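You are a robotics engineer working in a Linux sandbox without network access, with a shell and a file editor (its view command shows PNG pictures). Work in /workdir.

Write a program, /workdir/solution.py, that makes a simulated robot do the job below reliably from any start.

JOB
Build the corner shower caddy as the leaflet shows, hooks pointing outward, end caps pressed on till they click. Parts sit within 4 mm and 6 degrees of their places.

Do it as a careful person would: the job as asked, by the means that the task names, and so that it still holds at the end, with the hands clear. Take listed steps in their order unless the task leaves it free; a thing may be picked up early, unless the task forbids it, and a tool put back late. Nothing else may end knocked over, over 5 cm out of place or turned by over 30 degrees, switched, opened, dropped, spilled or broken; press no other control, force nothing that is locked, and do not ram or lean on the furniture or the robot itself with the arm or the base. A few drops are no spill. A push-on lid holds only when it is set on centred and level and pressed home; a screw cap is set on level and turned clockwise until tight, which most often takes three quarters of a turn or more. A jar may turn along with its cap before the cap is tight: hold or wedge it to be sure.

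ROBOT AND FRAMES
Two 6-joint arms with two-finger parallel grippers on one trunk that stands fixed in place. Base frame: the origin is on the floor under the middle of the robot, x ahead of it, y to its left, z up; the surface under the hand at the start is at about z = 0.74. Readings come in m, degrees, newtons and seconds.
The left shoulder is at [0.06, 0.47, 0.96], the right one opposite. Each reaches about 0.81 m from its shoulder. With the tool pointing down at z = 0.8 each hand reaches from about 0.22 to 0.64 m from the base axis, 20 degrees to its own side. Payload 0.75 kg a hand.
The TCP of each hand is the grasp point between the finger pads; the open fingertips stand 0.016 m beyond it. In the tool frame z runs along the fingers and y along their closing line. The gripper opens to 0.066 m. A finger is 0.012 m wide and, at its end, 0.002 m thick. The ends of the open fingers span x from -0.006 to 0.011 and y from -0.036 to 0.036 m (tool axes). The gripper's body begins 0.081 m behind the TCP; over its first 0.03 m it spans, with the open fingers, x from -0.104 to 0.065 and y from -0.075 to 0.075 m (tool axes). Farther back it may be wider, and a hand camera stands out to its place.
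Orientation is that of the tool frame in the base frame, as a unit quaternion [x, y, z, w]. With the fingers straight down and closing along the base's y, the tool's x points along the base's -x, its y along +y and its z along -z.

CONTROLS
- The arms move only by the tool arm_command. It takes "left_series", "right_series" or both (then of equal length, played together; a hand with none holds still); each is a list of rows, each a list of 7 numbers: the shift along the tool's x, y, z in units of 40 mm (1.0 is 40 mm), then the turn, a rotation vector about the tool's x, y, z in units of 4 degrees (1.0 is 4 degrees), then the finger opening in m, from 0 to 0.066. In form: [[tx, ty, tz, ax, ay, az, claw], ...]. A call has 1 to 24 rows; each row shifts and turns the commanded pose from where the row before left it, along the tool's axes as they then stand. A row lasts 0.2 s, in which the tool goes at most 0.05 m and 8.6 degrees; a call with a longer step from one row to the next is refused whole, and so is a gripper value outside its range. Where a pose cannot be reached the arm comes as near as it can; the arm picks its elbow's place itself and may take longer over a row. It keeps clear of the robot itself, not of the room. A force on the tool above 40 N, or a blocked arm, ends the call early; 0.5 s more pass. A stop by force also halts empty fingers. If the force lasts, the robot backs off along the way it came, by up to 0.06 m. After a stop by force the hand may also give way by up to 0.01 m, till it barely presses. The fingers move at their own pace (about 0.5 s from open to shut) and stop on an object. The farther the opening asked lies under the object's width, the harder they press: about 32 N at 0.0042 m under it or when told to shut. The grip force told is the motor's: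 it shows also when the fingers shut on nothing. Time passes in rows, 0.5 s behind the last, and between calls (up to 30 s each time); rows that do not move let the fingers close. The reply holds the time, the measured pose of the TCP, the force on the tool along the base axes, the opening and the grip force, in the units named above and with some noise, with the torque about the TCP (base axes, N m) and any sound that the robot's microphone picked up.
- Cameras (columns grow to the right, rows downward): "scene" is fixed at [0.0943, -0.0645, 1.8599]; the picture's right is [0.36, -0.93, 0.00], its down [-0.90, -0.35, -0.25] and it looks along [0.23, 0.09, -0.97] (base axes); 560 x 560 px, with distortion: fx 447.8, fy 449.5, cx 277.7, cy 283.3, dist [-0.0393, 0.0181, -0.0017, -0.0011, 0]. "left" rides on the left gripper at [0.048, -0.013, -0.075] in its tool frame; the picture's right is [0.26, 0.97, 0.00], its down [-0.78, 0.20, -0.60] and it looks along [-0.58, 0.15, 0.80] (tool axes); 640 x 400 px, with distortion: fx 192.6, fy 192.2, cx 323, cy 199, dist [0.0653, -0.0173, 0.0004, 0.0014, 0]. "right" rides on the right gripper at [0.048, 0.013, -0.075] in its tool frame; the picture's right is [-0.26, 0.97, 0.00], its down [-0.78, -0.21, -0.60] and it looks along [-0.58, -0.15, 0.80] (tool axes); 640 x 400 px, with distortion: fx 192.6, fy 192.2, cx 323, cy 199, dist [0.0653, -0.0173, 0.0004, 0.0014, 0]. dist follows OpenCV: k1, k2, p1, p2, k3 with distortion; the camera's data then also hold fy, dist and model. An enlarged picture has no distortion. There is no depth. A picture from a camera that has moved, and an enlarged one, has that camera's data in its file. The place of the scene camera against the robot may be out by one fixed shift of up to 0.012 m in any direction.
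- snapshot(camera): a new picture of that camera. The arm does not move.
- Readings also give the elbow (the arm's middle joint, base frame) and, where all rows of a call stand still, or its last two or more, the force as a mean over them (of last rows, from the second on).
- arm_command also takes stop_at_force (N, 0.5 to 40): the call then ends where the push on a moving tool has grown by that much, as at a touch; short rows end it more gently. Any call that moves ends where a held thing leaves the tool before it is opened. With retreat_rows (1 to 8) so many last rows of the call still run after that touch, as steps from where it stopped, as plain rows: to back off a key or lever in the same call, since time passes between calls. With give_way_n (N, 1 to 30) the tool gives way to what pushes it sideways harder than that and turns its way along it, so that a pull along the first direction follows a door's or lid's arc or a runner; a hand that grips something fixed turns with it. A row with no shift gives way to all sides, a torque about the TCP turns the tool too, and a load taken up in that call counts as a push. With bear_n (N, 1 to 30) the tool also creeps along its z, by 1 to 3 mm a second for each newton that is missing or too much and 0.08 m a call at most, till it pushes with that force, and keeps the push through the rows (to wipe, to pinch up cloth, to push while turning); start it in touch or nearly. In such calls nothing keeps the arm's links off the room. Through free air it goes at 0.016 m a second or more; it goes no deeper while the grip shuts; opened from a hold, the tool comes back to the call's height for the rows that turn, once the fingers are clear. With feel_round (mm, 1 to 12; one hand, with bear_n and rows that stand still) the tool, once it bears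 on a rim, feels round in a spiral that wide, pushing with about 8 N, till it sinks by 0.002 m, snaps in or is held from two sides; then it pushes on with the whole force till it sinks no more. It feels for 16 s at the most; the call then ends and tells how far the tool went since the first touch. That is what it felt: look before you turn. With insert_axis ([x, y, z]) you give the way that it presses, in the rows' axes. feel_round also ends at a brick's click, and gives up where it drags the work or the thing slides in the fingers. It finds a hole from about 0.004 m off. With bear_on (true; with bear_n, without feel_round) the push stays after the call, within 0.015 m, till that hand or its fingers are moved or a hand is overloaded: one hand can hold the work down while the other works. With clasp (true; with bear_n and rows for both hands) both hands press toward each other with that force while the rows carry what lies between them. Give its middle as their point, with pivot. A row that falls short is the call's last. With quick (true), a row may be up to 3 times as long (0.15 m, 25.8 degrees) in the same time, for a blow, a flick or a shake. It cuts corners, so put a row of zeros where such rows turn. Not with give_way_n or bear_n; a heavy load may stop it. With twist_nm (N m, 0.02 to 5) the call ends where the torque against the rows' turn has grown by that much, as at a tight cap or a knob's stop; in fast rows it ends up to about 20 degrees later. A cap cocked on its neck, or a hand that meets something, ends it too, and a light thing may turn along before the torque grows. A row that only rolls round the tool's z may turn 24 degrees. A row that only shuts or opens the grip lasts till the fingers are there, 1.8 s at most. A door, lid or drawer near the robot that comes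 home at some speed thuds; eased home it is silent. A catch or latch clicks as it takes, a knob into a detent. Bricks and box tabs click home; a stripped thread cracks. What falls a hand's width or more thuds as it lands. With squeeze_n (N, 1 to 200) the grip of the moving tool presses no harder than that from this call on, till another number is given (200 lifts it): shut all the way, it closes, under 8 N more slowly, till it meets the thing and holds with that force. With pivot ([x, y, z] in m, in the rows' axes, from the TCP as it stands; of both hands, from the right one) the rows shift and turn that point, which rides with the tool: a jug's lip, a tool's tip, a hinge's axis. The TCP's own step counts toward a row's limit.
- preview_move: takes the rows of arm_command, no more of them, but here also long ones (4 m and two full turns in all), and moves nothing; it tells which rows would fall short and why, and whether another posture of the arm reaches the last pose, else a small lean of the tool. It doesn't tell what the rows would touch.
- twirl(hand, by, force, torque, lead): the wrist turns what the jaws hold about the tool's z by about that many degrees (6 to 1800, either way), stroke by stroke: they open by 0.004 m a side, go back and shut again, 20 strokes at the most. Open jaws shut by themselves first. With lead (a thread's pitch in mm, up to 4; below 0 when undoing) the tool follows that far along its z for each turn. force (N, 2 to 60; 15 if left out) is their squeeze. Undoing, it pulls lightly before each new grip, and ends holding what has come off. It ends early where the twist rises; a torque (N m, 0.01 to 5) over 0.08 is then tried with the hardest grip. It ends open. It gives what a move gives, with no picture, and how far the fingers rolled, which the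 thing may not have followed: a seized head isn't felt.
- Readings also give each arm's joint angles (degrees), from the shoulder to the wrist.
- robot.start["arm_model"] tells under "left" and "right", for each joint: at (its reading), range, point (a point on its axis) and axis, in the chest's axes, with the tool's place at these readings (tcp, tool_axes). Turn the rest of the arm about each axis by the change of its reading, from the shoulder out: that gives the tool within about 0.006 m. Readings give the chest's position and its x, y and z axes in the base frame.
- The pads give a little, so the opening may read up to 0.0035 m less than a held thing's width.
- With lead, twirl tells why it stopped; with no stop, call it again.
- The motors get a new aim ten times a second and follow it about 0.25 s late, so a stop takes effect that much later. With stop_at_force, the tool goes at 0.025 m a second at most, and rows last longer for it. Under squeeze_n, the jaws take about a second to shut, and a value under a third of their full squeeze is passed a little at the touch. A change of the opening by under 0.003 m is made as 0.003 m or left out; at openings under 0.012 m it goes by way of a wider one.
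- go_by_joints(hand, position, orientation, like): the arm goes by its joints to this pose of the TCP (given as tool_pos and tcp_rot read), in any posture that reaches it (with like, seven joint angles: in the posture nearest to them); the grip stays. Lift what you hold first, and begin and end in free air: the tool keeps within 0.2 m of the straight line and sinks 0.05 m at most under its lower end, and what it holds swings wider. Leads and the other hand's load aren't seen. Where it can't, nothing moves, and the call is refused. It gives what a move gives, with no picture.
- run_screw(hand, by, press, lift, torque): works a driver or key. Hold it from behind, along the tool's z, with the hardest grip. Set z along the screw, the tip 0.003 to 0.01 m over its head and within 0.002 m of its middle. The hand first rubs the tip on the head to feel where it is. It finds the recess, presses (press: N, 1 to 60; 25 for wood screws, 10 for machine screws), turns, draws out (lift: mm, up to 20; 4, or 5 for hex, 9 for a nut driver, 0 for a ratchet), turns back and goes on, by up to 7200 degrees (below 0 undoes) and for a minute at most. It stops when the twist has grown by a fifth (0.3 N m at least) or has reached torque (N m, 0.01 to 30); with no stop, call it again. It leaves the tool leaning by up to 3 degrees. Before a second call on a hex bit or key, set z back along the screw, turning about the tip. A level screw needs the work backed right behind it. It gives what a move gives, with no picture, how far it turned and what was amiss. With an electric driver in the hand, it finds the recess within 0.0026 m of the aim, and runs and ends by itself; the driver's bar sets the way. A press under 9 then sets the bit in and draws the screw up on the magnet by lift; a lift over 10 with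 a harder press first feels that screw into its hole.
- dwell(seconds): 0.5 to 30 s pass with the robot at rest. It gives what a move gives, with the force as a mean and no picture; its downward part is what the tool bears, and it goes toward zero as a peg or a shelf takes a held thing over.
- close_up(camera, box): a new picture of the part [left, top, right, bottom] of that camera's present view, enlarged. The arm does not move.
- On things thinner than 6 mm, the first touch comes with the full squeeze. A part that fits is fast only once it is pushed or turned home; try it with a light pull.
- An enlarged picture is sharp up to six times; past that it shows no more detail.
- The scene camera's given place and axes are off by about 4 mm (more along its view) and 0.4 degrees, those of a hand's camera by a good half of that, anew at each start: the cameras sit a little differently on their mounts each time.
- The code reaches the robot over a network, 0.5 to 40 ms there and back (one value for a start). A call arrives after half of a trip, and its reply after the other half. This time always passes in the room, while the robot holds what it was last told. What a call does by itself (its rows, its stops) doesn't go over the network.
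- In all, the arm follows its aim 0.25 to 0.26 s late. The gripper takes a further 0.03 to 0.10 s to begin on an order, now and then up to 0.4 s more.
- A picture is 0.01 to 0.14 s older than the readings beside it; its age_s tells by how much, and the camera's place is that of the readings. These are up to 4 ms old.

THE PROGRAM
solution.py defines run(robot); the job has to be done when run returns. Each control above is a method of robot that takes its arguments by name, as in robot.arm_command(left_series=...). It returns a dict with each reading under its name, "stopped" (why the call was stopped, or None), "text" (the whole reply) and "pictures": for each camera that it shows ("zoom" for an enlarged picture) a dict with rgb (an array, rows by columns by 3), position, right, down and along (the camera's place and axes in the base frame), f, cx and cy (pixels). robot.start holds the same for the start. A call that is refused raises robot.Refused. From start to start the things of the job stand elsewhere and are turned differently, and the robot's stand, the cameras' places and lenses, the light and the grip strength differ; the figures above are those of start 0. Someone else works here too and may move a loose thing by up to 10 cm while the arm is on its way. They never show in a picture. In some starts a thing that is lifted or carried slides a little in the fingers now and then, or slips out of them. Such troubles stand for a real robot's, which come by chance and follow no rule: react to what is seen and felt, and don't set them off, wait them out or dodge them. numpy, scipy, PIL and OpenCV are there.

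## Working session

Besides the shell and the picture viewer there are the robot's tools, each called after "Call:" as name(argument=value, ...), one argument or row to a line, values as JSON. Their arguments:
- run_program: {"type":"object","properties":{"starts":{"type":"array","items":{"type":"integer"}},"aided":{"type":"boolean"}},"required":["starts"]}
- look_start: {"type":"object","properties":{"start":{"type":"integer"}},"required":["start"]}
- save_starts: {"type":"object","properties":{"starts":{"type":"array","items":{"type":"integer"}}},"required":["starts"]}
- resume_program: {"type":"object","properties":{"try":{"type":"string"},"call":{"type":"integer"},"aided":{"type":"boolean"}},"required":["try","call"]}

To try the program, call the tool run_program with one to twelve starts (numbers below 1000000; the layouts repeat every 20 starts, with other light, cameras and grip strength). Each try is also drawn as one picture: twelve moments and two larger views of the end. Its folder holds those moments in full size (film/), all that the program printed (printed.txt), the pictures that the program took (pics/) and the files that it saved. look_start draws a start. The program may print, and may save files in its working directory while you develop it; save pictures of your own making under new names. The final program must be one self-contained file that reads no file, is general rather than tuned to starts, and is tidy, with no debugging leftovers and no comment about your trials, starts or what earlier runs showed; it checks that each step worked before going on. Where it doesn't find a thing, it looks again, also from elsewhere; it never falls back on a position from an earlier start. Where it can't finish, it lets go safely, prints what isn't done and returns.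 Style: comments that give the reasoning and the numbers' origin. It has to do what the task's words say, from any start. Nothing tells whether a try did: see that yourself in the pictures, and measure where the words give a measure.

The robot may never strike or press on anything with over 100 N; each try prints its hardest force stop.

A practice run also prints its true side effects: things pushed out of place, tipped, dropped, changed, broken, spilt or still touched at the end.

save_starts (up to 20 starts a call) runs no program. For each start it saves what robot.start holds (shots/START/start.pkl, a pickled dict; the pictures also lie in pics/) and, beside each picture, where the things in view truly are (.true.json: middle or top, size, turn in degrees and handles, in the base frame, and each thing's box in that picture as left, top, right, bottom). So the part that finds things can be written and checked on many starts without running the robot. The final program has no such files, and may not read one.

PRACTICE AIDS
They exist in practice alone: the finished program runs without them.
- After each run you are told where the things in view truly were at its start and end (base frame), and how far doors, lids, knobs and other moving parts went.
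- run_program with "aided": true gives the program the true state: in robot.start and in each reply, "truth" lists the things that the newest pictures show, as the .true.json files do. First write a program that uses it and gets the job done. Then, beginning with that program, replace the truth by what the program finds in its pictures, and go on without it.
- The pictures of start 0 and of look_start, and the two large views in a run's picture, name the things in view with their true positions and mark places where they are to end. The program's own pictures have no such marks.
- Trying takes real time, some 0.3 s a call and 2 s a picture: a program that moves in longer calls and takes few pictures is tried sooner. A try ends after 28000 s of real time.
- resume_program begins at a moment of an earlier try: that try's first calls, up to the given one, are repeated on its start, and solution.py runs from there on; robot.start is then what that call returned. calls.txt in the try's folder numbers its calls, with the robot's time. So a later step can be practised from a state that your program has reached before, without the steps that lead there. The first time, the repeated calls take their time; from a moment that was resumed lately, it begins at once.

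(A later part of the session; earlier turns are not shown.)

```bash
cd /workdir && for s in 20 21 22 23 24 26 27 28; do echo == $s; grep -E "MISHAP|DROPPING|PRINT|END|TEXT|PRESS HOME|FALLEN|SEAT" runs/030_start$s/log.txt | grep -v "snap" | cut -c1-190 | head -40; done
```

```text
== 20
145  345 DROPPING long leg pick
149  348 MISHAP the long leg has left the fingers
154  353    SEAT long leg 0.83 [0.58 0.29 0.22 0.  ]
298  526 DROPPING hook pick
301  528 MISHAP the hook has left the fingers
305  532    SEAT hook 0.82 [0.77 0.1  1.4  0.25]
637 1152 DROPPING brush pot hover
641 1155 MISHAP the brush pot has left the fingers
645 1167    SEAT brush pot 0.88 [0.9  0.42 0.15 0.  ]
707 1278 DROPPING soap hover
710 1280 MISHAP the soap has left the fingers
715 1292    SEAT soap 0.89 [4.12 3.44 1.33 4.56]
751 1368 PRINT The caddy is built.
751 1368 END; waited 884.51
== 21
143  371 DROPPING drip pan hover
146  373 MISHAP the drip pan has left the fingers
152  385    SEAT drip pan 0.68 [3.5  6.1  6.08 1.44]
152  388    SEAT drip pan 0.81 [11.23  2.85  0.82  0.14]
227  469 MISHAP the drip pan does not go in
230  473 MISHAP the drip pan lies awkwardly in the fingers
446  751 DROPPING hook insert
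450  754 MISHAP the hook has left the fingers
455  759    SEAT hook 0.88 [0.28 0.12 3.55 0.26]
513  869 DROPPING short leg hover
517  873 MISHAP the short leg has left the fingers
522  880    SEAT short leg 0.91 [0.32 0.12 0.03 0.  ]
658 1128   TEXT ['stops so far: 1, the hardest at 42 N', 'stopped in row 6 (right hand): the force on the tool passed its limit at 42 N (the readings are from after the stop); the commanded 
658 1128 MISHAP the right arm stopped in row 6 (right hand): the force on the tool passed its limit at 42 N (the readings are from after the stop); the commanded pose is now the measured one
659 1134   TEXT ['stops so far: 1, the hardest at 42 N']
660 1141   TEXT ['stops so far: 1, the hardest at 42 N']
667 1173   TEXT ['stops so far: 1, the hardest at 42 N']
668 1174   TEXT ['stops so far: 1, the hardest at 42 N']
669 1176   TEXT ['stops so far: 1, the hardest at 42 N']
670 1177   TEXT ['stops so far: 1, the hardest at 42 N']
671 1178   TEXT ['stops so far: 1, the hardest at 42 N']
672 1179   TEXT ['stops so far: 1, the hardest at 42 N']
675 1194   TEXT ['stops so far: 1, the hardest at 42 N']
676 1199   TEXT ['stops so far: 1, the hardest at 42 N']
677 1203   TEXT ['stops so far: 1, the hardest at 42 N']
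678 1208   TEXT ['stops so far: 1, the hardest at 42 N']
679 1212   TEXT ['stops so far: 2, the hardest at 43 N', 'stopped in row 5 (right hand): the force on the tool passed its limit at 43 N (the readings are from after the stop); the commanded 
679 1212 MISHAP the right arm stopped in row 5 (right hand): the force on the tool passed its limit at 43 N (the readings are from after the stop); the commanded pose is now the measured one
680 1218   TEXT ['stops so far: 2, the hardest at 43 N']
680 1219 MISHAP the end cap lies awkwardly in the fingers
681 1222   TEXT ['stops so far: 2, the hardest at 43 N']
682 1229   TEXT ['stops so far: 2, the hardest at 43 N']
683 1245   TEXT ['stops so far: 2, the hardest at 43 N']
684 1246   TEXT ['stops so far: 2, the hardest at 43 N']
686 1248   TEXT ['stops so far: 2, the hardest at 43 N']
687 1250   TEXT ['stops so far: 2, the hardest at 43 N']
688 1250   TEXT ['stops so far: 2, the hardest at 43 N']
689 1251   TEXT ['stops so far: 2, the hardest at 43 N']
690 1251   TEXT ['stops so far: 2, the hardest at 43 N']
691 1252   TEXT ['stops so far: 2, the hardest at 43 N']
== 22
165  424 DROPPING long leg hover
169  426 MISHAP the long leg has left the fingers
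175  433    SEAT long leg 0.89 [0.52 0.27 0.2  0.  ]
288  585 DROPPING hook shelf insert
292  588 MISHAP the hook shelf has left the fingers
297  601    SEAT hook shelf 0.87 [0.32 0.25 0.02 0.02]
521  995 DROPPING end cap insert
525  998 MISHAP the end cap has left the fingers
530 1004    SEAT end cap 0.77 [0.4  0.03 0.96 0.  ]
536 1013 PRESS HOME end cap
629 1209 DROPPING soap pan hover
632 1211 MISHAP the soap pan has left the fingers
637 1228    SEAT soap pan 0.78 [8.45 4.23 0.47 1.19]
750 1428 PRINT The caddy is built.
750 1428 END; waited 902.47
== 23
101  308   TEXT ['stopped in row 5 (left hand): the held thing left the tool; the commanded pose is now the measured one']
101  308 MISHAP the left arm stopped in row 5 (left hand): the held thing left the tool; the commanded pose is now the measured one
310  548 DROPPING hook pick
313  550 MISHAP the hook has left the fingers
317  557    SEAT hook 0.39 [1.98 1.32 1.47 0.83]
317  562    SEAT hook 0.41 [2.28 0.35 6.38 0.85]
317  565    SEAT hook 0.38 [ 2.85  1.22 12.18  1.07]
322  602    FALLEN hook 0.0 [ 0.37 -0.41  0.73] 85 [-0.96 -6.68 -5.33 -6.74 -0.   -4.87]
325  645    FALLEN hook 0.44 [ 0.34 -0.43  0.76] 104 [-3.2  -3.79 -2.31 -1.62 -9.12 -2.76]
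332  694    FALLEN hook 0.76 [ 0.37 -0.41  0.73] 113 [ 4.68  0.37 -5.59  0.49  0.81 -0.  ]
336  714 MISHAP there is no way to take the hook where it has to go
344  755    FALLEN hook 0.43 [ 0.39 -0.41  0.75] 78 [-6.55 -2.34 -4.34 -1.16 -3.42 -5.53]
350  789    FALLEN hook 0.91 [ 0.36 -0.41  0.76] 87 [12.26 12.38 12.44 12.36 -4.1   2.25]
353  996 MISHAP there is no way to take the hook where it has to go
360 1033    FALLEN hook 0.36 [ 0.35 -0.41  0.74] 78 [-1.78 -6.04 -2.07 -2.47 -0.   -6.58]
366 1070    FALLEN hook 0.9 [ 0.36 -0.41  0.76] 87 [ 5.14 11.47 -1.82 -3.73 -3.85 -4.68]
369 1286 MISHAP there is no way to take the hook where it has to go
377 1343    FALLEN hook 0.46 [ 0.35 -0.38  0.77] 84 [-2.59 -3.32 -3.26 -3.61 -5.58 -0.71]
380 1384    FALLEN hook 0.73 [ 0.37 -0.41  0.73] 131 [-0.   -0.    1.82 -0.   -0.    3.81]
386 1412    FALLEN hook 0.9 [ 0.36 -0.41  0.76] 88 [10.26 10.36  2.91 10.52 10.18  6.83]
389 1566 MISHAP there is no way to take the hook where it has to go
391 1578 PRINT Not done: hook, hook, short leg, short leg, short leg, soap shelf, end cap, end cap, end cap, soap pan, brush pot, drain grid, soap
391 1578 END; waited 454.24
== 24
552  989 DROPPING end cap pick
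555  991 MISHAP the end cap has left the fingers
559  996    SEAT end cap 0.84 [1.31 0.09 0.28 0.  ]
586 1045 DROPPING weak press
591 1053 PRESS HOME end cap
636 1130 DROPPING weak press
641 1138 PRESS HOME end cap
679 1221 DROPPING weak press
684 1229 PRESS HOME end cap
789 1419 MISHAP the drain grid does not sit right
818 1466 MISHAP the drain grid does not sit right
880 1572 PRINT The caddy is built.
880 1572 END; waited 1060.72
== 26
299  514 DROPPING hook pick
302  516 MISHAP the hook has left the fingers
306  523    SEAT hook 0.34 [1.44 1.22 0.18 0.25]
306  525    SEAT hook 0.42 [ 3.32  0.2   5.94 11.09]
306  527    SEAT hook 0.44 [ 3.02  3.47 11.    3.75]
310  564    FALLEN hook 0.75 [ 0.36 -0.43  0.78] 122 [ 6.96  1.05  6.14  0.46  1.72 -0.57]
314  581 MISHAP there is no way to take the hook where it has to go
322  620    FALLEN hook 0.84 [ 0.36 -0.43  0.77] 123 [9.73 2.75 3.85 1.77 1.71 4.74]
325  634 MISHAP there is no way to take the hook where it has to go
332  669    FALLEN hook 0.85 [ 0.36 -0.43  0.77] 123 [ 9.69  3.32 -1.94 -0.47  0.3   5.85]
335  684 MISHAP there is no way to take the hook where it has to go
342  715    FALLEN hook 0.87 [ 0.36 -0.43  0.77] 123 [9.14 1.47 0.96 9.4  0.31 2.71]
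345  730 MISHAP there is no way to take the hook where it has to go
347  735 PRINT Not done: hook, hook, short leg, short leg, short leg, soap shelf, end cap, end cap, end cap, soap pan, brush pot, drain grid, soap
347  735 END; waited 350.03
== 27
687 1293 MISHAP the drain grid does not sit right
750 1409 PRINT The caddy is built.
750 1409 END; waited 895.21
== 28
681 1228 PRINT The caddy is built.
681 1228 END; waited 813.2
```

```bash
cd /workdir && grep -v "TEXT \['stops so far: ., the hardest at 4. N'\]" runs/030_start21/log.txt | awk '$1>=640 && $1<=790' | cut -c1-200 | head -150
```

```text
640 1079    match ['soap shelf'] [0.82]
640 1079   look check soap shelf [0.9  0.71] rest [0.84 0.54]
640 1079   truth soap shelf [ 5.03 -3.21  0.73] yaw -0.4 tilt 0.19 0
640 1079   CHECK soap shelf [0.75 0.41 0.13 0.21]
640 1079 FIT end cap
640 1085  choose end cap 6.28 ('right', (array([ 0.,  0., 23.]), 30, 22))
640 1086   travel right [ 0.37 -0.41  0.82] room 23.4 via 1.0 0.9 [ 28.  15. 128. -37.  51. 130.]
642 1090    match ['end cap'] [0.91]
642 1090   look pick end cap [0.91] rest [0.81]
646 1093   at grasp [-1.54 -1.93 -0.28]
647 1094   width 20.8 22 [-1.74 -2.03 -0.78] 31.3
648 1095   travel left [0.44 0.18 1.16] room 25.0 via 1.18 1.18 [-22.   4.  78. -40.  73.  58.]
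649 1097   travel right [ 0.49 -0.03  1.  ] room 23.92 via 0.86 1.02 [ 53.  47.  32. -21.  84.  56.]
653 1103    match ['end cap'] [0.85]
653 1104   look hover end cap [0.91 0.9 ] rest [0.82 0.7 ]
653 1104   hover [ 0.87 14.68  4.03  0.  ] grip [ 1.63 -0.03 -0.48 -2.69 -3.04  1.88] width 20.8
658 1128   TEXT ['stops so far: 1, the hardest at 42 N', 'stopped in row 6 (right hand): the force on the tool passed its limit at 42 N (the readings are from after the stop); the commanded pose is no
658 1128 MISHAP the right arm stopped in row 6 (right hand): the force on the tool passed its limit at 42 N (the readings are from after the stop); the commanded pose is now the measured one
659 1134 FIT end cap
659 1135   travel right [ 0.49 -0.03  1.01] room 24.46 via 1.01 1.03 [46. 37. 50. -2. 67.  6.]
662 1148    match ['end cap'] [0.54 0.57 0.55 0.6  0.57 0.56]
662 1148   look hover end cap [0.26 0.5 ] rest [0.78 0.76]
664 1158    match ['end cap'] [0.58 0.62 0.6  0.58 0.6  0.6 ]
664 1158   look hover end cap [0.36 0.48] rest [0.79 0.77]
666 1170    match ['end cap'] [0.62 0.62 0.66 0.62 0.66 0.67]
666 1170   look hover end cap [0.29 0.72] rest [0.78 0.78]
666 1170   hover [15.41 25.65 15.03  0.  ] grip [-12.87   1.14  -6.57 -10.58 -16.13   4.64] width 20.8
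674 1188    match ['end cap'] [0.58 0.58 0.62 0.58 0.61 0.61]
674 1188   look hover end cap [0.47 0.66] rest [0.74 0.49]
674 1188   hover [ 7.34  2.01 14.58  0.  ] grip [-14.6    0.64  -4.32 -13.8  -30.21   7.37] width 20.8
679 1212   TEXT ['stops so far: 2, the hardest at 43 N', 'stopped in row 5 (right hand): the force on the tool passed its limit at 43 N (the readings are from after the stop); the commanded pose is no
679 1212 MISHAP the right arm stopped in row 5 (right hand): the force on the tool passed its limit at 43 N (the readings are from after the stop); the commanded pose is now the measured one
680 1218 FIT end cap
680 1219 MISHAP the end cap lies awkwardly in the fingers
681 1222   travel left [0.34 0.33 1.03] room 25.0 via 1.19 1.05 [-26. -18. 116.  -1.  70.   1.]
682 1236   travel right [ 0.31 -0.24  0.79] room 25.0 via 1.01 1.01 [ 47.  25. 114.  -9.  54.  53.]
685 1247    match ['end cap'] [0.67 0.71 0.73]
685 1247   look hover end cap [0.73] rest [0.58]
685 1247   hover [ 2.8  17.43  6.03  0.  ] grip [-16.11   1.31  -3.55 -14.09 -36.37   9.7 ] width 20.8
688 1250     lower 1 [-1.06 -1.87 -0.69] [-1.7, -1.5, 3.1]
689 1251     lower -2 [-1.07 -2.08 -4.24] [0.0, 0.8, 3.6]
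692 1253 REVIEW
692 1254   travel right [ 0.37 -0.24  1.08] room 22.68 via 0.83 1.1 [ 16. -12. 113.  52.  62. -79.]
693 1256   travel left [0.38 0.19 1.08] room 25.0 via 1.05 1.1 [-24.  -5. 105. -47.  62.  76.]
696 1274    match ['base'] [0.58 0.57 0.58 0.58 0.58 0.58]
696 1274   look check base [0.69 0.59] rest [0.55 0.48]
696 1274   truth base [ 5.66 -3.22  0.3 ] yaw -0.17 tilt 0.07 0
696 1275    review hook shelf [0.86] [958.6]
696 1275    review soap shelf [0.25] [1895.2]
698 1286    match ['soap shelf'] [0.5  0.5  0.53 0.71 0.81]
698 1286   look check soap shelf [0.87 0.82] rest [0.83 0.72]
698 1286   truth soap shelf [ 5.71 -3.63  0.34] yaw -0.49 tilt 8.49 9
698 1286   CHECK soap shelf [5.4  8.98 8.52 0.11]
698 1286 MISHAP the soap shelf does not sit right
698 1286 REVIEW
700 1292    match ['base'] [0.75]
700 1292   look check base [0.68 0.63] rest [0.87 0.82]
700 1292   truth base [ 6.53 -4.04  0.3 ] yaw -0.04 tilt 0.07 0
700 1293    review hook shelf [0.86] [1090.8]
700 1293    review drip pan [0.46] [47.2]
702 1296    match ['drip pan'] [0.82]
702 1297   look check drip pan [0.85 0.65] rest [0.86 0.81]
702 1297   truth drip pan [ 6.37 -3.87 -0.13] yaw -0.17 tilt 1.64 0
702 1297   CHECK drip pan [1.02 0.45 1.68 0.1 ]
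702 1297    review long leg [0.74] [33.8]
702 1297    review long leg [1.] [1.8]
702 1297    review long leg [0.] [0.]
702 1298    review hook [0.88] [246.6]
702 1298    review hook [0.91] [227.8]
702 1298    review short leg [0.68] [64.8]
702 1298    review short leg [0.79] [60.2]
702 1298    review short leg [0.35] [71.8]
704 1302    match ['short leg'] [0.87]
704 1304   look check short leg [0.81 0.86] rest [0.91 0.82]
704 1304   truth short leg [ 4.73 -4.1   0.14] yaw 0.0 tilt 3.8 5
704 1304   CHECK short leg [1.03 0.63 3.62 0.  ]
704 1304 PRESS HOME soap shelf
704 1306  choose soap shelf 3.37 ('left', (array([-74., -26.,  14.]), 20, 0))
704 1306   travel right [ 0.38 -0.24  1.16] room 25.0 via 1.09 1.18 [ 15. -11.  97.  47.  73. -66.]
705 1309   travel left [0.41 0.04 1.01] room 25.0 via 1.09 1.03 [-53.  35.  47.   6.  90. -21.]
707 1312    match ['soap shelf'] [0.78]
707 1312   look pick soap shelf [0.78] rest [0.75]
707 1312   truth soap shelf [ 5.18 -3.68  0.37] yaw -0.44 tilt 8.66 9
713 1318     lower 15.88 [-1.17 -0.84 18.69] [9.6, -11.9, 3.6]
717 1334    match ['soap shelf'] [0.48 0.47 0.48 0.78]
717 1335   look check soap shelf [0.8  0.79] rest [0.78 0.71]
717 1335   truth soap shelf [ 6.11 -3.31  0.42] yaw -0.36 tilt 8.54 9
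717 1335   CHECK soap shelf [5.07 9.07 8.57 0.23]
717 1335 MISHAP the soap shelf does not sit right
718 1338 REVIEW
718 1338   travel left [0.38 0.19 1.08] room 25.0 via 1.06 1.1 [-24.  -5. 105. -47.  63.  75.]
719 1340   travel right [ 0.37 -0.24  1.08] room 25.0 via 1.18 1.1 [ 15. -12. 113.  52.  63. -79.]
722 1343    match ['base'] [0.77]
722 1344   look check base [0.73 0.63] rest [0.89 0.83]
722 1344   truth base [ 5.84 -3.78  0.3 ] yaw -0.13 tilt 0.07 0
722 1344    review hook shelf [0.86] [1090.6]
722 1345    review drip pan [0.5] [20.8]
722 1345    review long leg [0.79] [34.8]
722 1345    review long leg [0.] [0.]
722 1345    review long leg [0.] [0.]
722 1345    review hook [0.89] [227.4]
722 1345    review hook [0.93] [213.]
722 1345    review short leg [0.66] [64.4]
722 1345    review short leg [0.78] [62.2]
722 1345    review short leg [0.9] [72.6]
722 1345 FIT soap shelf
722 1345  choose soap shelf 3.07 ('right', (array([55., 32., 13.]), 10, 3.1))
722 1345   travel left [0.39 0.18 1.16] room 25.0 via 1.1 1.18 [-23.  -4.  88. -42.  73.  63.]
723 1347   travel right [ 0.46 -0.09  1.01] room 25.0 via 1.1 1.03 [39. 35. 49. 13. 87. -3.]
725 1350    match ['soap shelf'] [0.74]
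725 1351   look pick soap shelf [0.74] rest [0.74]
725 1351   truth soap shelf [ 5.72 -3.63  0.41] yaw -0.24 tilt 8.46 9
730 1354   at grasp [-0.34  0.19 -0.54]
731 1357   width 2.4 3.1 [-0.67  0.73 -0.86] 31.0
732 1362   travel right [ 0.46 -0.08  0.99] room 25.0 via 1.02 1.02 [43. 35. 52.  4. 84.  0.]
735 1367    match ['soap shelf'] [0.85]
735 1368   look hover soap shelf [0.91 0.77] rest [0.83 0.79]
735 1368   truth soap shelf [ 5.47 -1.64 -0.1 ] yaw -0.18 tilt 0.78 1
735 1368   hover [ 1.65 12.6   0.73  1.34] grip [-1.02  0.26  1.19  0.75 -0.77  0.81] width 2.4
743 1380    match ['soap shelf'] [0.83]
743 1380   look hover soap shelf [0.93 0.73] rest [0.81 0.75]
743 1380   truth soap shelf [ 6.05 -1.1   0.33] yaw 0.07 tilt 1.72 2
743 1381   hover [0.73 1.06 1.79 0.05] grip [-1.04  0.22  1.24  0.82 -2.6   0.82] width 2.4
746 1385     lower 24.0 [ 0.68 -1.07 23.07] [-9.3, -8.1, -3.7]
747 1388     lower 21.0 [ 1.16 -0.35 22.05] [0.9, 1.1, 2.8]
748 1390     lower 15.5 [ 0.37  0.48 17.4 ] [2.3, 1.9, 4.3]
749 1392     lower 10.0 [0.31 0.25 8.75] [3.5, 2.7, 3.1]
750 1395     lower 4.5 [0.68 0.59 5.32] [-0.5, -0.5, 2.5]
751 1397     lower -1.0 [ 0.44  0.56 -0.52] [7.5, 7.5, 7.7]
752 1399     lower -2.0 [ 0.22  0.4  -0.66] [11.1, 9.2, 10.9]
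757 1408    match ['soap shelf'] [0.78]
757 1408   look check soap shelf [0.91 0.72] rest [0.78 0.74]
757 1408   truth soap shelf [ 6.24 -3.49 -0.02] yaw -0.39 tilt 0.25 0
757 1409   CHECK soap shelf [0.65 0.32 0.2  0.5 ]
757 1409 FIT end cap
757 1411  choose end cap 7.09 ('right', (array([ 0.,  0., 23.]), 30, 22))
757 1413   travel right [ 0.33 -0.24  0.81] room 23.66 via 1.0 0.99 [ 57.  21. 119. -34.  53. 129.]
759 1418    match ['end cap'] [0.48 0.43 0.42 0.43 0.4  0.45]
759 1418   look pick end cap [0.48] rest [0.92]
760 1419    match ['end cap'] [0.53 0.53 0.58 0.5  0.53 0.5 ]
760 1419   look pick end cap [0.58] rest [0.87]
760 1419 MISHAP the end cap is not where it was
761 1420   travel right [ 0.29 -0.26  1.05] room 25.0 via 0.87 1.07 [ 41. -16. 109.   4.  78.  -0.]
763 1423    match ['hook shelf', 'soap shelf'] [0.73]
763 1423   guesses end cap 0.807017 [(array([ 0.33, -0.25]), [0]), (array([ 0.43, -0.13]), [0])]
763 1424    match ['end cap'] [0.5  0.5  0.5  0.56 0.5  0.5 ]
764 1425    match ['end cap'] [0.67 0.62 0.55 0.53 0.62 0.59]
764 1425    CONFIRM end cap 0.67 [ 0.33 -0.26  0.74] 0
764 1425 REVIEW
764 1425   travel left [0.38 0.19 1.08] room 25.0 via 1.18 1.1 [-24.  -5. 105. -47.  62.  75.]
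```

View /workdir/runs/030_start21/film.png

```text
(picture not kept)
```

```bash
cd /workdir && ls runs/030_start21 | head; sed -n '650,662p' runs/030_start21/calls.txt | cut -c1-300; cat dev/harness.py
```

```text
calls.pkl
calls.txt
film
film.png
log.txt
pics
printed.txt
solution.py
source.py
v
650 1081.6 s arm_command
651 1082.3 s arm_command
652 1082.3 s close_up
653 1082.3 s close_up
654 1085.0 s arm_command
655 1086.7 s arm_command
656 1088.4 s arm_command
657 1090.2 s arm_command
658 1092.0 s arm_command
659 1094.4 s arm_command
660 1099.0 s arm_command
661 1099.0 s close_up
662 1099.0 s close_up
"""Development support: logging, overlays, snapshots, replay."""
import pickle,os,time,json,io,glob,sys
import numpy as np,cv2
np.set_printoptions(precision=2,suppress=True,linewidth=200,legacy='1.25')
PARTS=['s1_geom','s2_parts','s3_vision','s4_arm','s5_world','s6_task']
def source(folder='/workdir/dev'): return ''.join(open(f'{folder}/{p}.py').read() for p in PARTS)
def load(text=None):
    import types
    m=types.ModuleType('caddy');sys.modules['caddy']=m;m.dev=Dev(m)
    text=text or source();name='/tmp/caddy_%d.py'%os.getpid();open(name,'w').write(text);exec(compile(text,name,'exec'),m.__dict__);return m
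class Recorder:
    def __init__(s,robot,dev,n=0):
        s.robot=robot;s.dev=dev;s.start=robot.start;s.Refused=robot.Refused;s.n=n;s.f=open('calls.pkl','wb');s.keep('start',{},robot.start);dev.robot=s
    def keep(s,name,kw,r):
        r=dict(r);r['pictures']={k:{a:b for a,b in p.items() if a!='rgb'} for k,p in (r.get('pictures') or {}).items()}
        if r.get('truth'): s.dev.truth=r['truth']
        pickle.dump((s.n,name,kw,r),s.f);s.f.flush()
    def __getattr__(s,name):
        def call(**kw):
            s.n+=1;t=time.time();r=getattr(s.robot,name)(**kw);s.dev.wait+=time.time()-t;s.keep(name,kw,r)
            odd=[l for l in r['text'].split('\n') if l and not l.startswith(('t:','left_','right_','chest','left joints','right joints')) and name=='arm_command']
            if odd: s.dev.note('  TEXT',odd)
            return r
        return call
def calls(run):
    f=open(run+'/calls.pkl','rb');out=[]
    try:
        while 1: out.append(pickle.load(f))
    except Exception: pass
    files=sorted((f for f in glob.glob(run+'/pics/*.png')),key=lambda f:int(f.split('/')[-1].split('_')[0]))
    for c in out:
        for k,p in c[3]['pictures'].items():
            f=[f for f in files[:3] if f.endswith(k+'.png')]
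            if f: p['file']=f[0];files.remove(f[0])
    return out
def with_rgb(run,c):
    r=dict(c[3]);r['pictures']={k:dict(p,rgb=cv2.imread(p['file'])[...,::-1]) for k,p in r['pictures'].items()};return r
class Replay:
    class Refused(Exception): pass
    def __init__(s,run,dev,n=0):
        s.run=run;s.calls=calls(run);s.start=with_rgb(run,s.calls[0]) if s.calls[0][0]==0 else None;s.i=[c[0] for c in s.calls].index(n);s.n=n;dev.robot=s;s.dev=dev
    def arm_command(s,**kw):
        while s.i+1<len(s.calls) and s.calls[s.i+1][1]=='arm_command': s.i+=1
        s.n=s.calls[s.i][0];return [c for c in s.calls[:s.i+1] if c[1] in('arm_command','start')][-1][3]
    def picture(s,**kw):
        s.i+=1
        while s.calls[s.i][1]=='arm_command': s.i+=1
        s.n=s.calls[s.i][0];r=with_rgb(s.run,s.calls[s.i]);s.dev.truth=r.get('truth') or s.dev.truth;return r
    snapshot=close_up=picture
OFF={'base':(0,-2,13),'hook shelf':(0,-6,10),'soap shelf':(0,-1.5,10),'hook':(0,-14.3,-11),'long leg':(0,0,62),'short leg':(0,0,47),'drip pan':(0,0,11),'soap pan':(0,0,10),'drain grid':(0,0,12.5),'soap':(0,0,10),'brush pot':(0,0,35)}
TRUE={'base':'caddy base','hook':'flannel hook','soap':'rose soap'}
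def truth_of(st):
    D={}
    for c in('scene','left','right'):
        for t in json.load(open(f'/workdir/shots/{st%20}/pics/000_{c}.true.json'))['things']: D[tuple(t['centre'])]=t
    return list(D.values())
def sheet(ims,out,cols):
    h=max(i.shape[0] for i in ims);w=max(i.shape[1] for i in ims);W=np.zeros((h*((len(ims)+cols-1)//cols),w*cols,3),'u1')
    for k,i in enumerate(ims): W[h*(k//cols):h*(k//cols)+i.shape[0],w*(k%cols):w*(k%cols)+i.shape[1]]=i
    cv2.imwrite(out,W[...,::-1],[cv2.IMWRITE_JPEG_QUALITY,92] if out.endswith('jpg') else [])
class Dev:
    def __init__(s,m): s.m=m;s.out='.';s.f=None;s.robot=None;s.t0=time.time();s.truth=None;s.wait=0;s.quiet=False
    def open(s,out):
        s.out=out;os.makedirs(out+'/v',exist_ok=True);s.f=open(out+'/log.txt','w')
    def note(s,*a):
        if not s.quiet: print('%3d %4.0f'%(s.robot.n if s.robot else 0,time.time()-s.t0),*[round(x,2) if isinstance(x,float) else x for x in a],file=s.f,flush=True)
    def draw(s,view,wanted,bench):
        im=np.clip(view.rgb*(125/max(40,np.percentile(view.rgb,80))),0,255).astype('u1')
        L=s.m.Lines(*bench.sights([view],wanted)[0],spacing=5)
        if len(L.points):
            L.measure(5);ok=np.any((np.abs(L.places)<1.2+.00025*view.f/L.points[:,2:])&(L.weights>.25),1)
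            for u,o in zip(L.pixels,ok): cv2.circle(im,tuple(int(round(x*8)) for x in u),5,(0,255,0) if o else (255,0,0),-1,cv2.LINE_AA,3)
        return im
    def show(s,views,wanted,bench,tag):
        for k,v in enumerate(views):
            im=s.draw(v,wanted,bench);cv2.putText(im,f'{s.robot.n} {tag}',(4,394),0,.5,(255,255,0));sheet([im],f'{s.out}/v/{s.robot.n:04d}{"abcd"[k]}_{tag.replace(" ","_")}.jpg',1)
    def look(s,bench,views,thing,tag):
        s.show(views,bench.known(),bench,tag+' '+thing.name);rest=[t for t in bench.known() if t is not thing]
        s.note('  look',tag,thing.name,np.array([bench.agreement([v],[thing]) for v in views]),'rest',np.array([bench.agreement([v],rest) for v in views]));s.compare(bench,[thing])
    def compare(s,bench,things=None):
        m=s.m
        for t in things or bench.known():
            if t.name not in OFF or not s.truth: continue
            c=m.apply(t.T,np.array(OFF[t.name])*1e-3);same=[x for x in s.truth if x['name']==TRUE.get(t.name,t.name)]
            if not same: continue
            x=min(same,key=lambda x:m.length(c-x['centre']))
            s.note('  truth',t.name,(c-x['centre'])*1e3,'yaw',float(m.wrap(m.yaw_of(t.T)-x['yaw'],t.period or 1e-9)),'tilt',float(m.tilt_of(t.T)),x.get('tilt'))
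    def snap(s,bench,tag,extra=None):
        m=s.m;solids={id(x):(i,k) for i,t in enumerate(bench.things) for k,x in enumerate(t.solids)}
        class P(pickle.Pickler):
            def persistent_id(p,o):
                if o is bench.robot: return 'robot'
                if isinstance(o,m.View): o.cache.clear()
                if isinstance(o,m.Solid): return solids.get(id(o))
        with open(f'{s.out}/v/{s.robot.n:04d}_{tag.replace(" ","_")}.pkl','wb') as f: P(f).dump((bench,extra))
    def unsnap(s,path,robot):
        class Fake: start=pickle.load(open('/workdir/shots/0/start.pkl','rb'))
        fresh=s.m.Bench(Fake)
        class U(pickle.Unpickler):
            def persistent_load(u,i): return robot if i=='robot' else fresh.things[i[0]].solids[min(i[1],len(fresh.things[i[0]].solids)-1)]
        bench,extra=U(open(path,'rb')).load()
        for a,b in zip(bench.things,fresh.things):
            for k,v in b.__dict__.items():
                if k not in a.__dict__ or k in('solids','cloud','holds'): setattr(a,k,v)
        return bench,extra
```

```bash
cd /workdir && cat > dev/rd.py <<'EOF'
import sys;sys.path.insert(0,'/workdir/dev')
import harness,numpy as np
run,a,b=sys.argv[1],int(sys.argv[2]),int(sys.argv[3])
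for n,name,kw,r in harness.calls('/workdir/runs/'+run):
    if a<=n<=b and name=='arm_command':
        side=[k for k in kw if 'series' in k][0].split('_')[0]
        rows=np.array(kw[side+'_series'])
        print(n,side,len(rows),np.round(np.array(r[side+'_tool_pos'])*1e3,1),r[side+'_joint angles'],r[side+'_wrist_force'],round(r[side+'_grip_width']*1e3,1))
        if len(sys.argv)>4: print((rows[:,:6]*[40,40,40,4,4,4]).round(1))
EOF
python3 dev/rd.py 030_start21 649 659 v; ls runs/030_start21/v | awk '$0>="0650" && $0<="0665"'
```

```text
649 left 5 [ 435.6  188.2 1165.8] [21.8, 2.9, 0.0, 78.6, 39.9, 72.1, -57.9] [11.4, -4.4, 5.4] 0.0
[[ -8.5  -0.3 -12.5  -0.8  -0.7  -0.5]
 [ -5.5  14.7   3.    0.3   1.4  -1.5]
 [ -8.4  27.3   6.5  -1.4   0.5  -1.6]
 [  2.2  13.7   9.7  -1.   -0.   -0.7]
 [  1.9  -6.5  -2.5  -0.4  -1.1   1.2]]
650 right 24 [ 485.4  -34.2 1005.9] [52.6, 46.3, 0.0, 32.2, -21.4, 85.5, 55.1] [-9.4, -12.9, -3.2] 20.8
[[ -4.7   1.5  -8.6  -0.4   0.1   0.3]
 [ -8.7   0.9 -17.   -0.3   0.3   0.1]
 [-10.5  -0.3 -20.9  -0.    0.3  -0.2]
 [ 11.6  18.4  -5.3  -0.2  -0.1  -3.8]
 [  6.6  22.3 -12.2  -1.6   0.2  -2.9]
 [  6.3  21.9 -12.2  -1.6   0.2  -2.9]
 [  6.   21.5 -12.2  -1.6   0.2  -2.9]
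 [  5.7  21.1 -12.2  -1.6   0.2  -3. ]
 [  5.4  20.7 -12.2  -1.6   0.2  -3. ]
 [  5.2  20.2 -12.1  -1.6   0.2  -3. ]
 [  5.   19.8 -12.   -1.6   0.1  -3. ]
 [  4.8  19.4 -12.   -1.6   0.1  -3.1]
 [  4.7  18.9 -11.9  -1.6   0.1  -3.1]
 [  4.5  18.5 -11.8  -1.7   0.1  -3.1]
 [  4.4  18.1 -11.6  -1.7   0.1  -3.1]
 [  4.3  17.7 -11.5  -1.7   0.1  -3.2]
 [  4.3  17.2 -11.4  -1.7   0.   -3.2]
 [  4.2  16.8 -11.2  -1.8  -0.   -3.2]
 [  4.2  16.4 -11.   -1.8  -0.   -3.3]
 [  4.2  16.  -10.9  -1.8  -0.1  -3.3]
 [  4.2  15.7 -10.7  -1.8  -0.1  -3.3]
 [  4.3  15.3 -10.5  -1.8  -0.2  -3.4]
 [  4.3  15.  -10.3  -1.9  -0.2  -3.4]
 [  2.    8.8   9.9  -0.8  -0.3  -0.8]]
651 right 1 [487.7 -30.9 999.2] [52.5, 47.0, 0.0, 32.2, -21.4, 84.4, 55.2] [-8.2, -9.8, -1.2] 20.8
[[ 0.5  2.   9.2  0.1 -0.   0.6]]
654 right 7 [483.2 -37.8 976.5] [52.7, 55.0, 0.0, 20.3, -21.9, 94.9, 50.8] [4.2, 9.0, 28.6] 22.0
[[ 19.4  -5.9  21.5   4.5   4.1  -2.7]
 [ 18.   -3.3  23.2   4.5   4.1  -2.7]
 [ -3.1  -1.8 -23.6  -1.6  -0.7   1.4]
 [ -1.   -1.4  23.6   1.7   0.2  -0.9]
 [ -1.5  -0.5   4.3   0.2  -0.1  -0.1]
 [ -1.   -0.4   2.9   0.1  -0.1  -0.1]
 [ -0.5  -0.2   1.4   0.1  -0.   -0. ]]
655 right 6 [471.7 -37.7 953.5] [53.2, 58.4, 0.0, 17.5, -21.1, 98.9, 48.1] [-3.0, 3.2, 34.4] 20.8
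[[17.6  0.7  4.6  1.2  3.8 -0.9]
 [ 2.8  0.7 -7.1 -0.4  0.2  0.2]
 [-1.9 -1.1 23.4  1.6  0.3 -0.8]
 [-1.6 -0.5  4.3  0.2 -0.1 -0.1]
 [-1.1 -0.3  2.9  0.1 -0.1 -0.1]
 [-0.5 -0.2  1.4  0.1 -0.  -0. ]]
656 right 6 [475.6 -36.3 954. ] [52.9, 58.2, 0.0, 17.7, -20.8, 97.7, 49.4] [-15.8, -14.4, 29.8] 20.8
[[ -3.2   1.8 -20.7  -2.6  -0.7   2.4]
 [  2.7   0.8  -7.1  -0.3   0.2   0.2]
 [ -1.6  -1.6  23.6   1.6   0.3  -0.8]
 [ -1.6  -0.6   4.3   0.2  -0.1  -0.1]
 [ -1.   -0.4   2.9   0.1  -0.1  -0.1]
 [ -0.5  -0.2   1.4   0.1  -0.   -0. ]]
657 right 6 [478.9 -36.7 954.1] [52.7, 58.4, 0.0, 17.4, -20.9, 97.2, 49.3] [-5.4, 1.6, 37.8] 20.8
[[  0.7   1.1 -21.1  -1.7  -0.2   1.2]
 [  2.7   0.9  -7.2  -0.3   0.2   0.2]
 [ -1.6  -1.7  23.6   1.6   0.3  -0.8]
 [ -1.6  -0.6   4.3   0.2  -0.1  -0.1]
 [ -1.   -0.4   2.9   0.1  -0.1  -0.1]
 [ -0.5  -0.2   1.4   0.1  -0.   -0. ]]
658 right 6 [477.4 -34.3 955.5] [53.0, 58.7, 0.0, 16.6, -21.0, 97.5, 49.6] [4.3, 9.2, 5.2] 20.8
[[  1.    1.6 -23.9  -1.9  -0.3   1.2]
 [  2.7   0.9  -7.2  -0.3   0.2   0.2]
 [ -1.5  -1.8  23.6   1.6   0.3  -0.8]
 [ -1.6  -0.6   4.3   0.2  -0.1  -0.1]
 [ -1.   -0.4   2.9   0.1  -0.1  -0.1]
 [ -0.5  -0.2   1.4   0.1  -0.   -0. ]]
659 right 9 [463.3 -49.1 952.7] [53.4, 59.6, 0.0, 15.3, -22.0, 104.1, 46.5] [4.3, 7.6, 4.2] 20.8
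[[  8.4  -1.6  15.4   2.    1.5  -1.2]
 [  2.6  -1.5   3.9   0.9   0.6  -0.4]
 [  3.3  -1.7   4.8   1.1   0.7  -0.5]
 [  3.5  -1.5   4.8   1.    0.8  -0.6]
 [  3.4  -1.4   4.8   1.    0.8  -0.6]
 [  0.7  -2.5  -2.5   0.4   0.3  -0.2]
 [ -5.   -6.1 -20.2  -1.1  -0.9   0.5]
 [ -0.5  -2.4  -5.1  -0.   -0.   -0. ]
 [ -0.2  -1.2  -2.5  -0.   -0.   -0. ]]
0653_look.pkl
0653a_hover_end_cap.jpg
0653b_hover_end_cap.jpg
0658_mishap.pkl
0659_step.pkl
0662_look.pkl
0662a_hover_end_cap.jpg
0662b_hover_end_cap.jpg
0664_look.pkl
0664a_hover_end_cap.jpg
0664b_hover_end_cap.jpg
```

```bash
cd /workdir && cat runs/027_*/log.txt runs/029_*/log.txt runs/030_*/log.txt | grep CONFIRM | sed -E 's/.*CONFIRM ([a-z ]+) ([0-9.]+) .*/\1,\2/' | sort | awk -F, '{a[$1]=a[$1]" "$2} END{for(k in a) print k":"a[k]}'; grep -v "TEXT \['stops so far: ., the hardest at 4. N'\]" runs/030_start21/log.txt | awk '$1>=765' | grep -E "MISHAP|CONFIRM|look pick|FALLEN" | cut -c1-150; echo; awk '$1>=152 && $1<=262' runs/030_start21/log.txt | grep -vE "match|review" | cut -c1-170
```

```text
long leg: 0.32 0.69
board: 0.86 0.87 0.87 0.87 0.87 0.88 0.88 0.89 0.89 0.89 0.89 0.89 0.89 0.89 0.9 0.9 0.9 0.9 0.91
base: 0.36 0.8 0.8 0.8 0.81 0.81 0.81 0.82 0.83 0.87 0.87 0.88 0.89 0.91 0.91 0.91 0.92 0.93 0.93 0.94
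drain grid: 0.27 0.3 0.31 0.63 0.64 0.65 0.65 0.66 0.66 0.67 0.68 0.68 0.69 0.76 0.77 0.79 0.81 0.81 0.84 0.85 0.85 0.86 0.87 0.89 0.89 0.9 0.95
brush pot: 0.82 0.82 0.83 0.83 0.84 0.84 0.86 0.86 0.86 0.87 0.87 0.89 0.9 0.92 0.92 0.92 0.92 0.92 0.93
hook shelf: 0.34 0.35 0.35 0.92 0.94 0.97 0.97 0.97 0.97 0.97 0.97 0.97 0.97 0.97 0.98 0.98 0.98 0.98 0.98 0.98 0.99 0.99
end cap: 0.67
drip pan: 0.35 0.36 0.76 0.77 0.88 0.93 0.94 0.95 0.95 0.95 0.95 0.96 0.96 0.96 0.96 0.96 0.97 0.97 0.97 0.97 0.97 0.98 0.98
soap shelf: 0.78 0.81 0.82 0.83 0.83 0.84 0.85 0.85 0.85 0.86 0.86 0.87 0.87 0.87 0.87 0.88 0.88 0.88 0.9
soap pan: 0.22 0.24 0.25 0.26 0.29 0.29 0.31 0.31 0.33 0.34 0.36 0.37 0.37 0.38 0.38 0.38 0.39 0.39 0.4 0.41 0.46 0.46 0.47 0.79 0.81 0.81 0.82 0.85 0.86 0.86 0.9 0.9 0.9 0.92 0.94 0.94 0.95 0.95 0.96 0.96 0.96 0.98
rack: 0.51 0.57 0.6 0.61 0.63 0.64 0.67 0.72 0.73 0.74 0.75 0.75 0.77 0.8 0.81 0.83 0.83 0.84 0.84 0.84 0.85
soap: 0.3 0.79 0.89 0.9 0.92 0.93 0.93 0.94 0.94 0.95 0.95 0.95 0.96 0.96 0.96 0.97 0.97 0.97 0.97 0.98 0.98
774 1445   look pick end cap [0.51] rest [0.93]
775 1446   look pick end cap [0.59] rest [0.85]
775 1446 MISHAP the end cap is not where it was
783 1461    FALLEN end cap 0.98 [ 0.34 -0.25  0.75] 89 [6.63 0.58 6.63 6.63 4.93 2.56]
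787 1469 MISHAP there is no way to take the end cap where it has to go

152  385    SEAT drip pan 0.68 [3.5  6.1  6.08 1.44]
152  388    SEAT drip pan 0.81 [11.23  2.85  0.82  0.14]
152  388 REVIEW
152  388   travel right [ 0.37 -0.24  1.  ] room 25.0 via 1.05 1.02 [ 16.  -7. 123.  59.  53. -92.]
153  392   travel left [0.38 0.19 1.  ] room 25.0 via 1.05 1.02 [-23.  -1. 115. -55.  53.  89.]
156  395   look check base [0.84 0.74] rest [0.71 0.76]
156  395   truth base [ 5.47 -4.54  0.28] yaw -0.53 tilt 0.14 0
156  395 FIT drip pan
156  397  choose drip pan 6.18 ('right', (array([ 0.,  0., 17.]), 20, 56))
156  397   travel right [ 0.4  -0.02  0.81] room 25.0 via 1.03 0.83 [ 48.  42.  76.  20.  48. -49.]
158  400   look pick drip pan [0.75] rest [0.74]
158  400   truth drip pan [ 7.22 -0.33 -3.61] yaw -1.0 tilt 1.04 0
161  402   at grasp [-3.53 -1.74 -4.24]
162  403   width 55.2 56 [-2.92 -0.8  -3.95] 30.8
163  404   travel right [ 0.4  -0.03  0.8 ] room 25.0 via 0.81 0.82 [ 47.  42.  79.  21.  45. -52.]
166  407   look hover drip pan [0.57 0.81] rest [0.83 0.75]
166  407   truth drip pan [ 5.76 -2.86 -0.52] yaw -0.68 tilt 0.36 1
166  407   hover [ 1.81 20.17  0.45  0.09] grip [-1.4   0.14 -7.73  0.55 -0.58 -0.24] width 55.2
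171  412   look hover drip pan [0.68 0.81] rest [0.85 0.77]
171  412   truth drip pan [ 5.2  -3.68 -0.91] yaw -0.63 tilt 0.24 1
171  412   hover [0.95 0.22 0.28 0.05] grip [-0.54  0.03 -8.03  0.37 -0.96 -0.27] width 55.2
175  417     lower 6 [-0.11  0.52  7.03] [0.6, 1.3, 3.3]
176  417     lower 3 [-0.35  0.53  4.95] [1.7, 0.2, 4.8]
177  418     lower -2 [-0.21  0.71  4.74] [-6.9, -8.6, 14.2]
185  426   look hover drip pan [0.69 0.82] rest [0.84 0.76]
185  426   truth drip pan [ 5.75 -4.21 -0.96] yaw -0.73 tilt 0.75 1
185  426   hover [0.83 1.27 0.67 0.13] grip [-0.5  -0.04 -8.09  0.13 -1.02 -0.07] width 55.2
186  427     lower 6 [0.18 0.73 6.63] [2.4, 2.0, 3.7]
187  428     lower 3 [0.3  0.67 4.67] [-1.2, -2.7, 6.0]
188  429     lower -2 [1.01 1.2  4.73] [-4.6, -7.7, 14.1]
192  433   look hover drip pan [0.73 0.81] rest [0.84 0.77]
192  433   truth drip pan [ 5.78 -3.87 -0.05] yaw -0.38 tilt 0.42 0
192  433   hover [0.24 0.35 0.41 0.2 ] grip [-0.51 -0.06 -8.06 -0.14 -1.16 -0.14] width 55.2
193  434     lower 6 [-1.28  0.8   5.6 ] [3.3, 1.6, 2.2]
194  435     lower 3 [-0.98  0.94  5.41] [0.5, -2.4, 5.5]
195  436     lower -2 [-0.77  1.03  5.1 ] [-6.4, -8.4, 12.1]
202  444   look hover drip pan [0.72 0.79] rest [0.84 0.77]
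202  444   truth drip pan [ 5.88 -3.83 -0.33] yaw -0.44 tilt 0.24 0
202  444   hover [0.33 0.38 0.38 0.26] grip [-0.43 -0.05 -8.11 -0.03 -1.35 -0.15] width 55.2
203  445     lower 6 [-0.21 -0.55  4.66] [-10.1, -10.0, 2.4]
204  446     lower 3 [-0.08  0.32  4.62] [-9.8, -11.1, 7.2]
205  447     lower -2 [0.58 1.22 4.49] [-12.1, -15.2, 14.3]
209  450   look hover drip pan [0.71 0.81] rest [0.82 0.76]
209  450   truth drip pan [ 6.05 -3.69 -0.3 ] yaw -0.66 tilt 0.41 0
209  450   hover [0.51 0.59 0.42 0.14] grip [-0.45 -0.09 -8.04 -0.21 -1.31 -0.08] width 55.2
210  452     lower 6 [-0.56 -1.25  4.77] [-8.1, -8.4, 3.5]
211  452     lower 3 [0.16 0.04 4.64] [-1.7, -3.0, 6.7]
212  453     lower -2 [0.3  0.5  4.37] [-5.8, -9.1, 14.1]
220  462   look hover drip pan [0.7  0.82] rest [0.83 0.79]
220  462   truth drip pan [ 5.45 -3.99 -0.98] yaw -0.64 tilt 0.18 0
220  462   hover [2.08 0.28 0.07 0.16] grip [-0.51 -0.06 -8.   -0.25 -1.32 -0.14] width 55.2
223  466   look hover drip pan [0.73 0.81] rest [0.86 0.78]
223  466   truth drip pan [ 5.57 -3.86 -0.95] yaw -0.9 tilt 0.36 0
223  466   hover [0.34 0.75 0.21 0.07] grip [-0.44 -0.1  -8.07 -0.32 -1.33 -0.02] width 55.2
224  467     lower 6 [ 0.84 -0.76  6.02] [-0.8, -1.3, 3.7]
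225  467     lower 3 [ 0.35 -0.93  4.79] [-4.0, -4.7, 5.4]
226  468     lower -2 [0.83 0.66 4.64] [-3.8, -5.8, 11.1]
227  469 MISHAP the drip pan does not go in
229  471 FIT drip pan
229  472   travel left [0.37 0.19 0.97] room 25.0 via 1.05 0.99 [-24.   0. 120. -59.  50.  96.]
230  473 MISHAP the drip pan lies awkwardly in the fingers
232  475   travel left [0.34 0.33 1.03] room 25.0 via 1.02 1.05 [-26. -18. 116.  -0.  70.   1.]
233  478   travel right [ 0.57 -0.14  0.78] room 25.0 via 0.85 0.8 [ 26.  59.  48.  22.  65. -69.]
235  481   look hover drip pan [0.83] rest [0.77]
235  481   truth drip pan [ 4.81 -3.74 -0.87] yaw -0.43 tilt 0.64 0
235  481   hover [ 1.5  12.13  0.64  0.43] grip [-0.53  0.01 -8.23 -0.29 -1.67 -0.32] width 55.2
238  484     lower 1 [1.34 0.09 2.66] [3.0, 2.2, 2.8]
239  485     lower -2 [1.66 0.06 0.99] [0.9, 1.1, 3.6]
242  487 REVIEW
242  487   travel right [ 0.38 -0.24  1.  ] room 25.0 via 0.82 1.02 [ 16.  -6. 122.  59.  52. -93.]
243  488   travel left [0.39 0.18 1.  ] room 25.0 via 1.05 1.02 [-24.   1. 114. -55.  52.  89.]
246  492   look check base [0.92 0.78] rest [0.83 0.9 ]
246  492   truth base [ 4.63 -3.92  0.32] yaw -0.74 tilt 0.14 0
246  492 FIT drip pan
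246  493  choose drip pan 10.06 ('right', (array([ 0.,  0., 17.]), 20, 56))
246  493   travel right [ 0.58 -0.15  0.8 ] room 25.0 via 1.02 0.82 [ 25.  58.  48.  23.  67. -70.]
248  495   look pick drip pan [0.91] rest [0.69]
248  495   truth drip pan [ 4.33 -4.25 -0.09] yaw -0.45 tilt 0.04 0
252  498   at grasp [-2.56 -0.58 -3.37]
253  499   width 54.8 56 [-1.32  0.13 -3.26] 31.1
254  501   travel right [ 0.4  -0.03  0.8 ] room 23.23 via 0.81 0.82 [ 47.  42.  80.  22.  45. -52.]
257  504   look hover drip pan [0.72 0.83] rest [0.85 0.76]
257  504   truth drip pan [ 4.84 -3.58 -0.25] yaw -1.14 tilt 0.83 1
257  505   hover [ 2.85 19.4   0.85  0.32] grip [-1.48  0.09 -3.32  0.92  0.19  0.12] width 54.8
262  510   look hover drip pan [0.71 0.82] rest [0.86 0.77]
262  510   truth drip pan [ 4.33 -4.6  -0.24] yaw -0.73 tilt 0.15 0
262  510   hover [0.35 0.61 0.17 0.09] grip [-1.52 -0.02 -3.1   0.79  0.24  0.13] width 54.8
```

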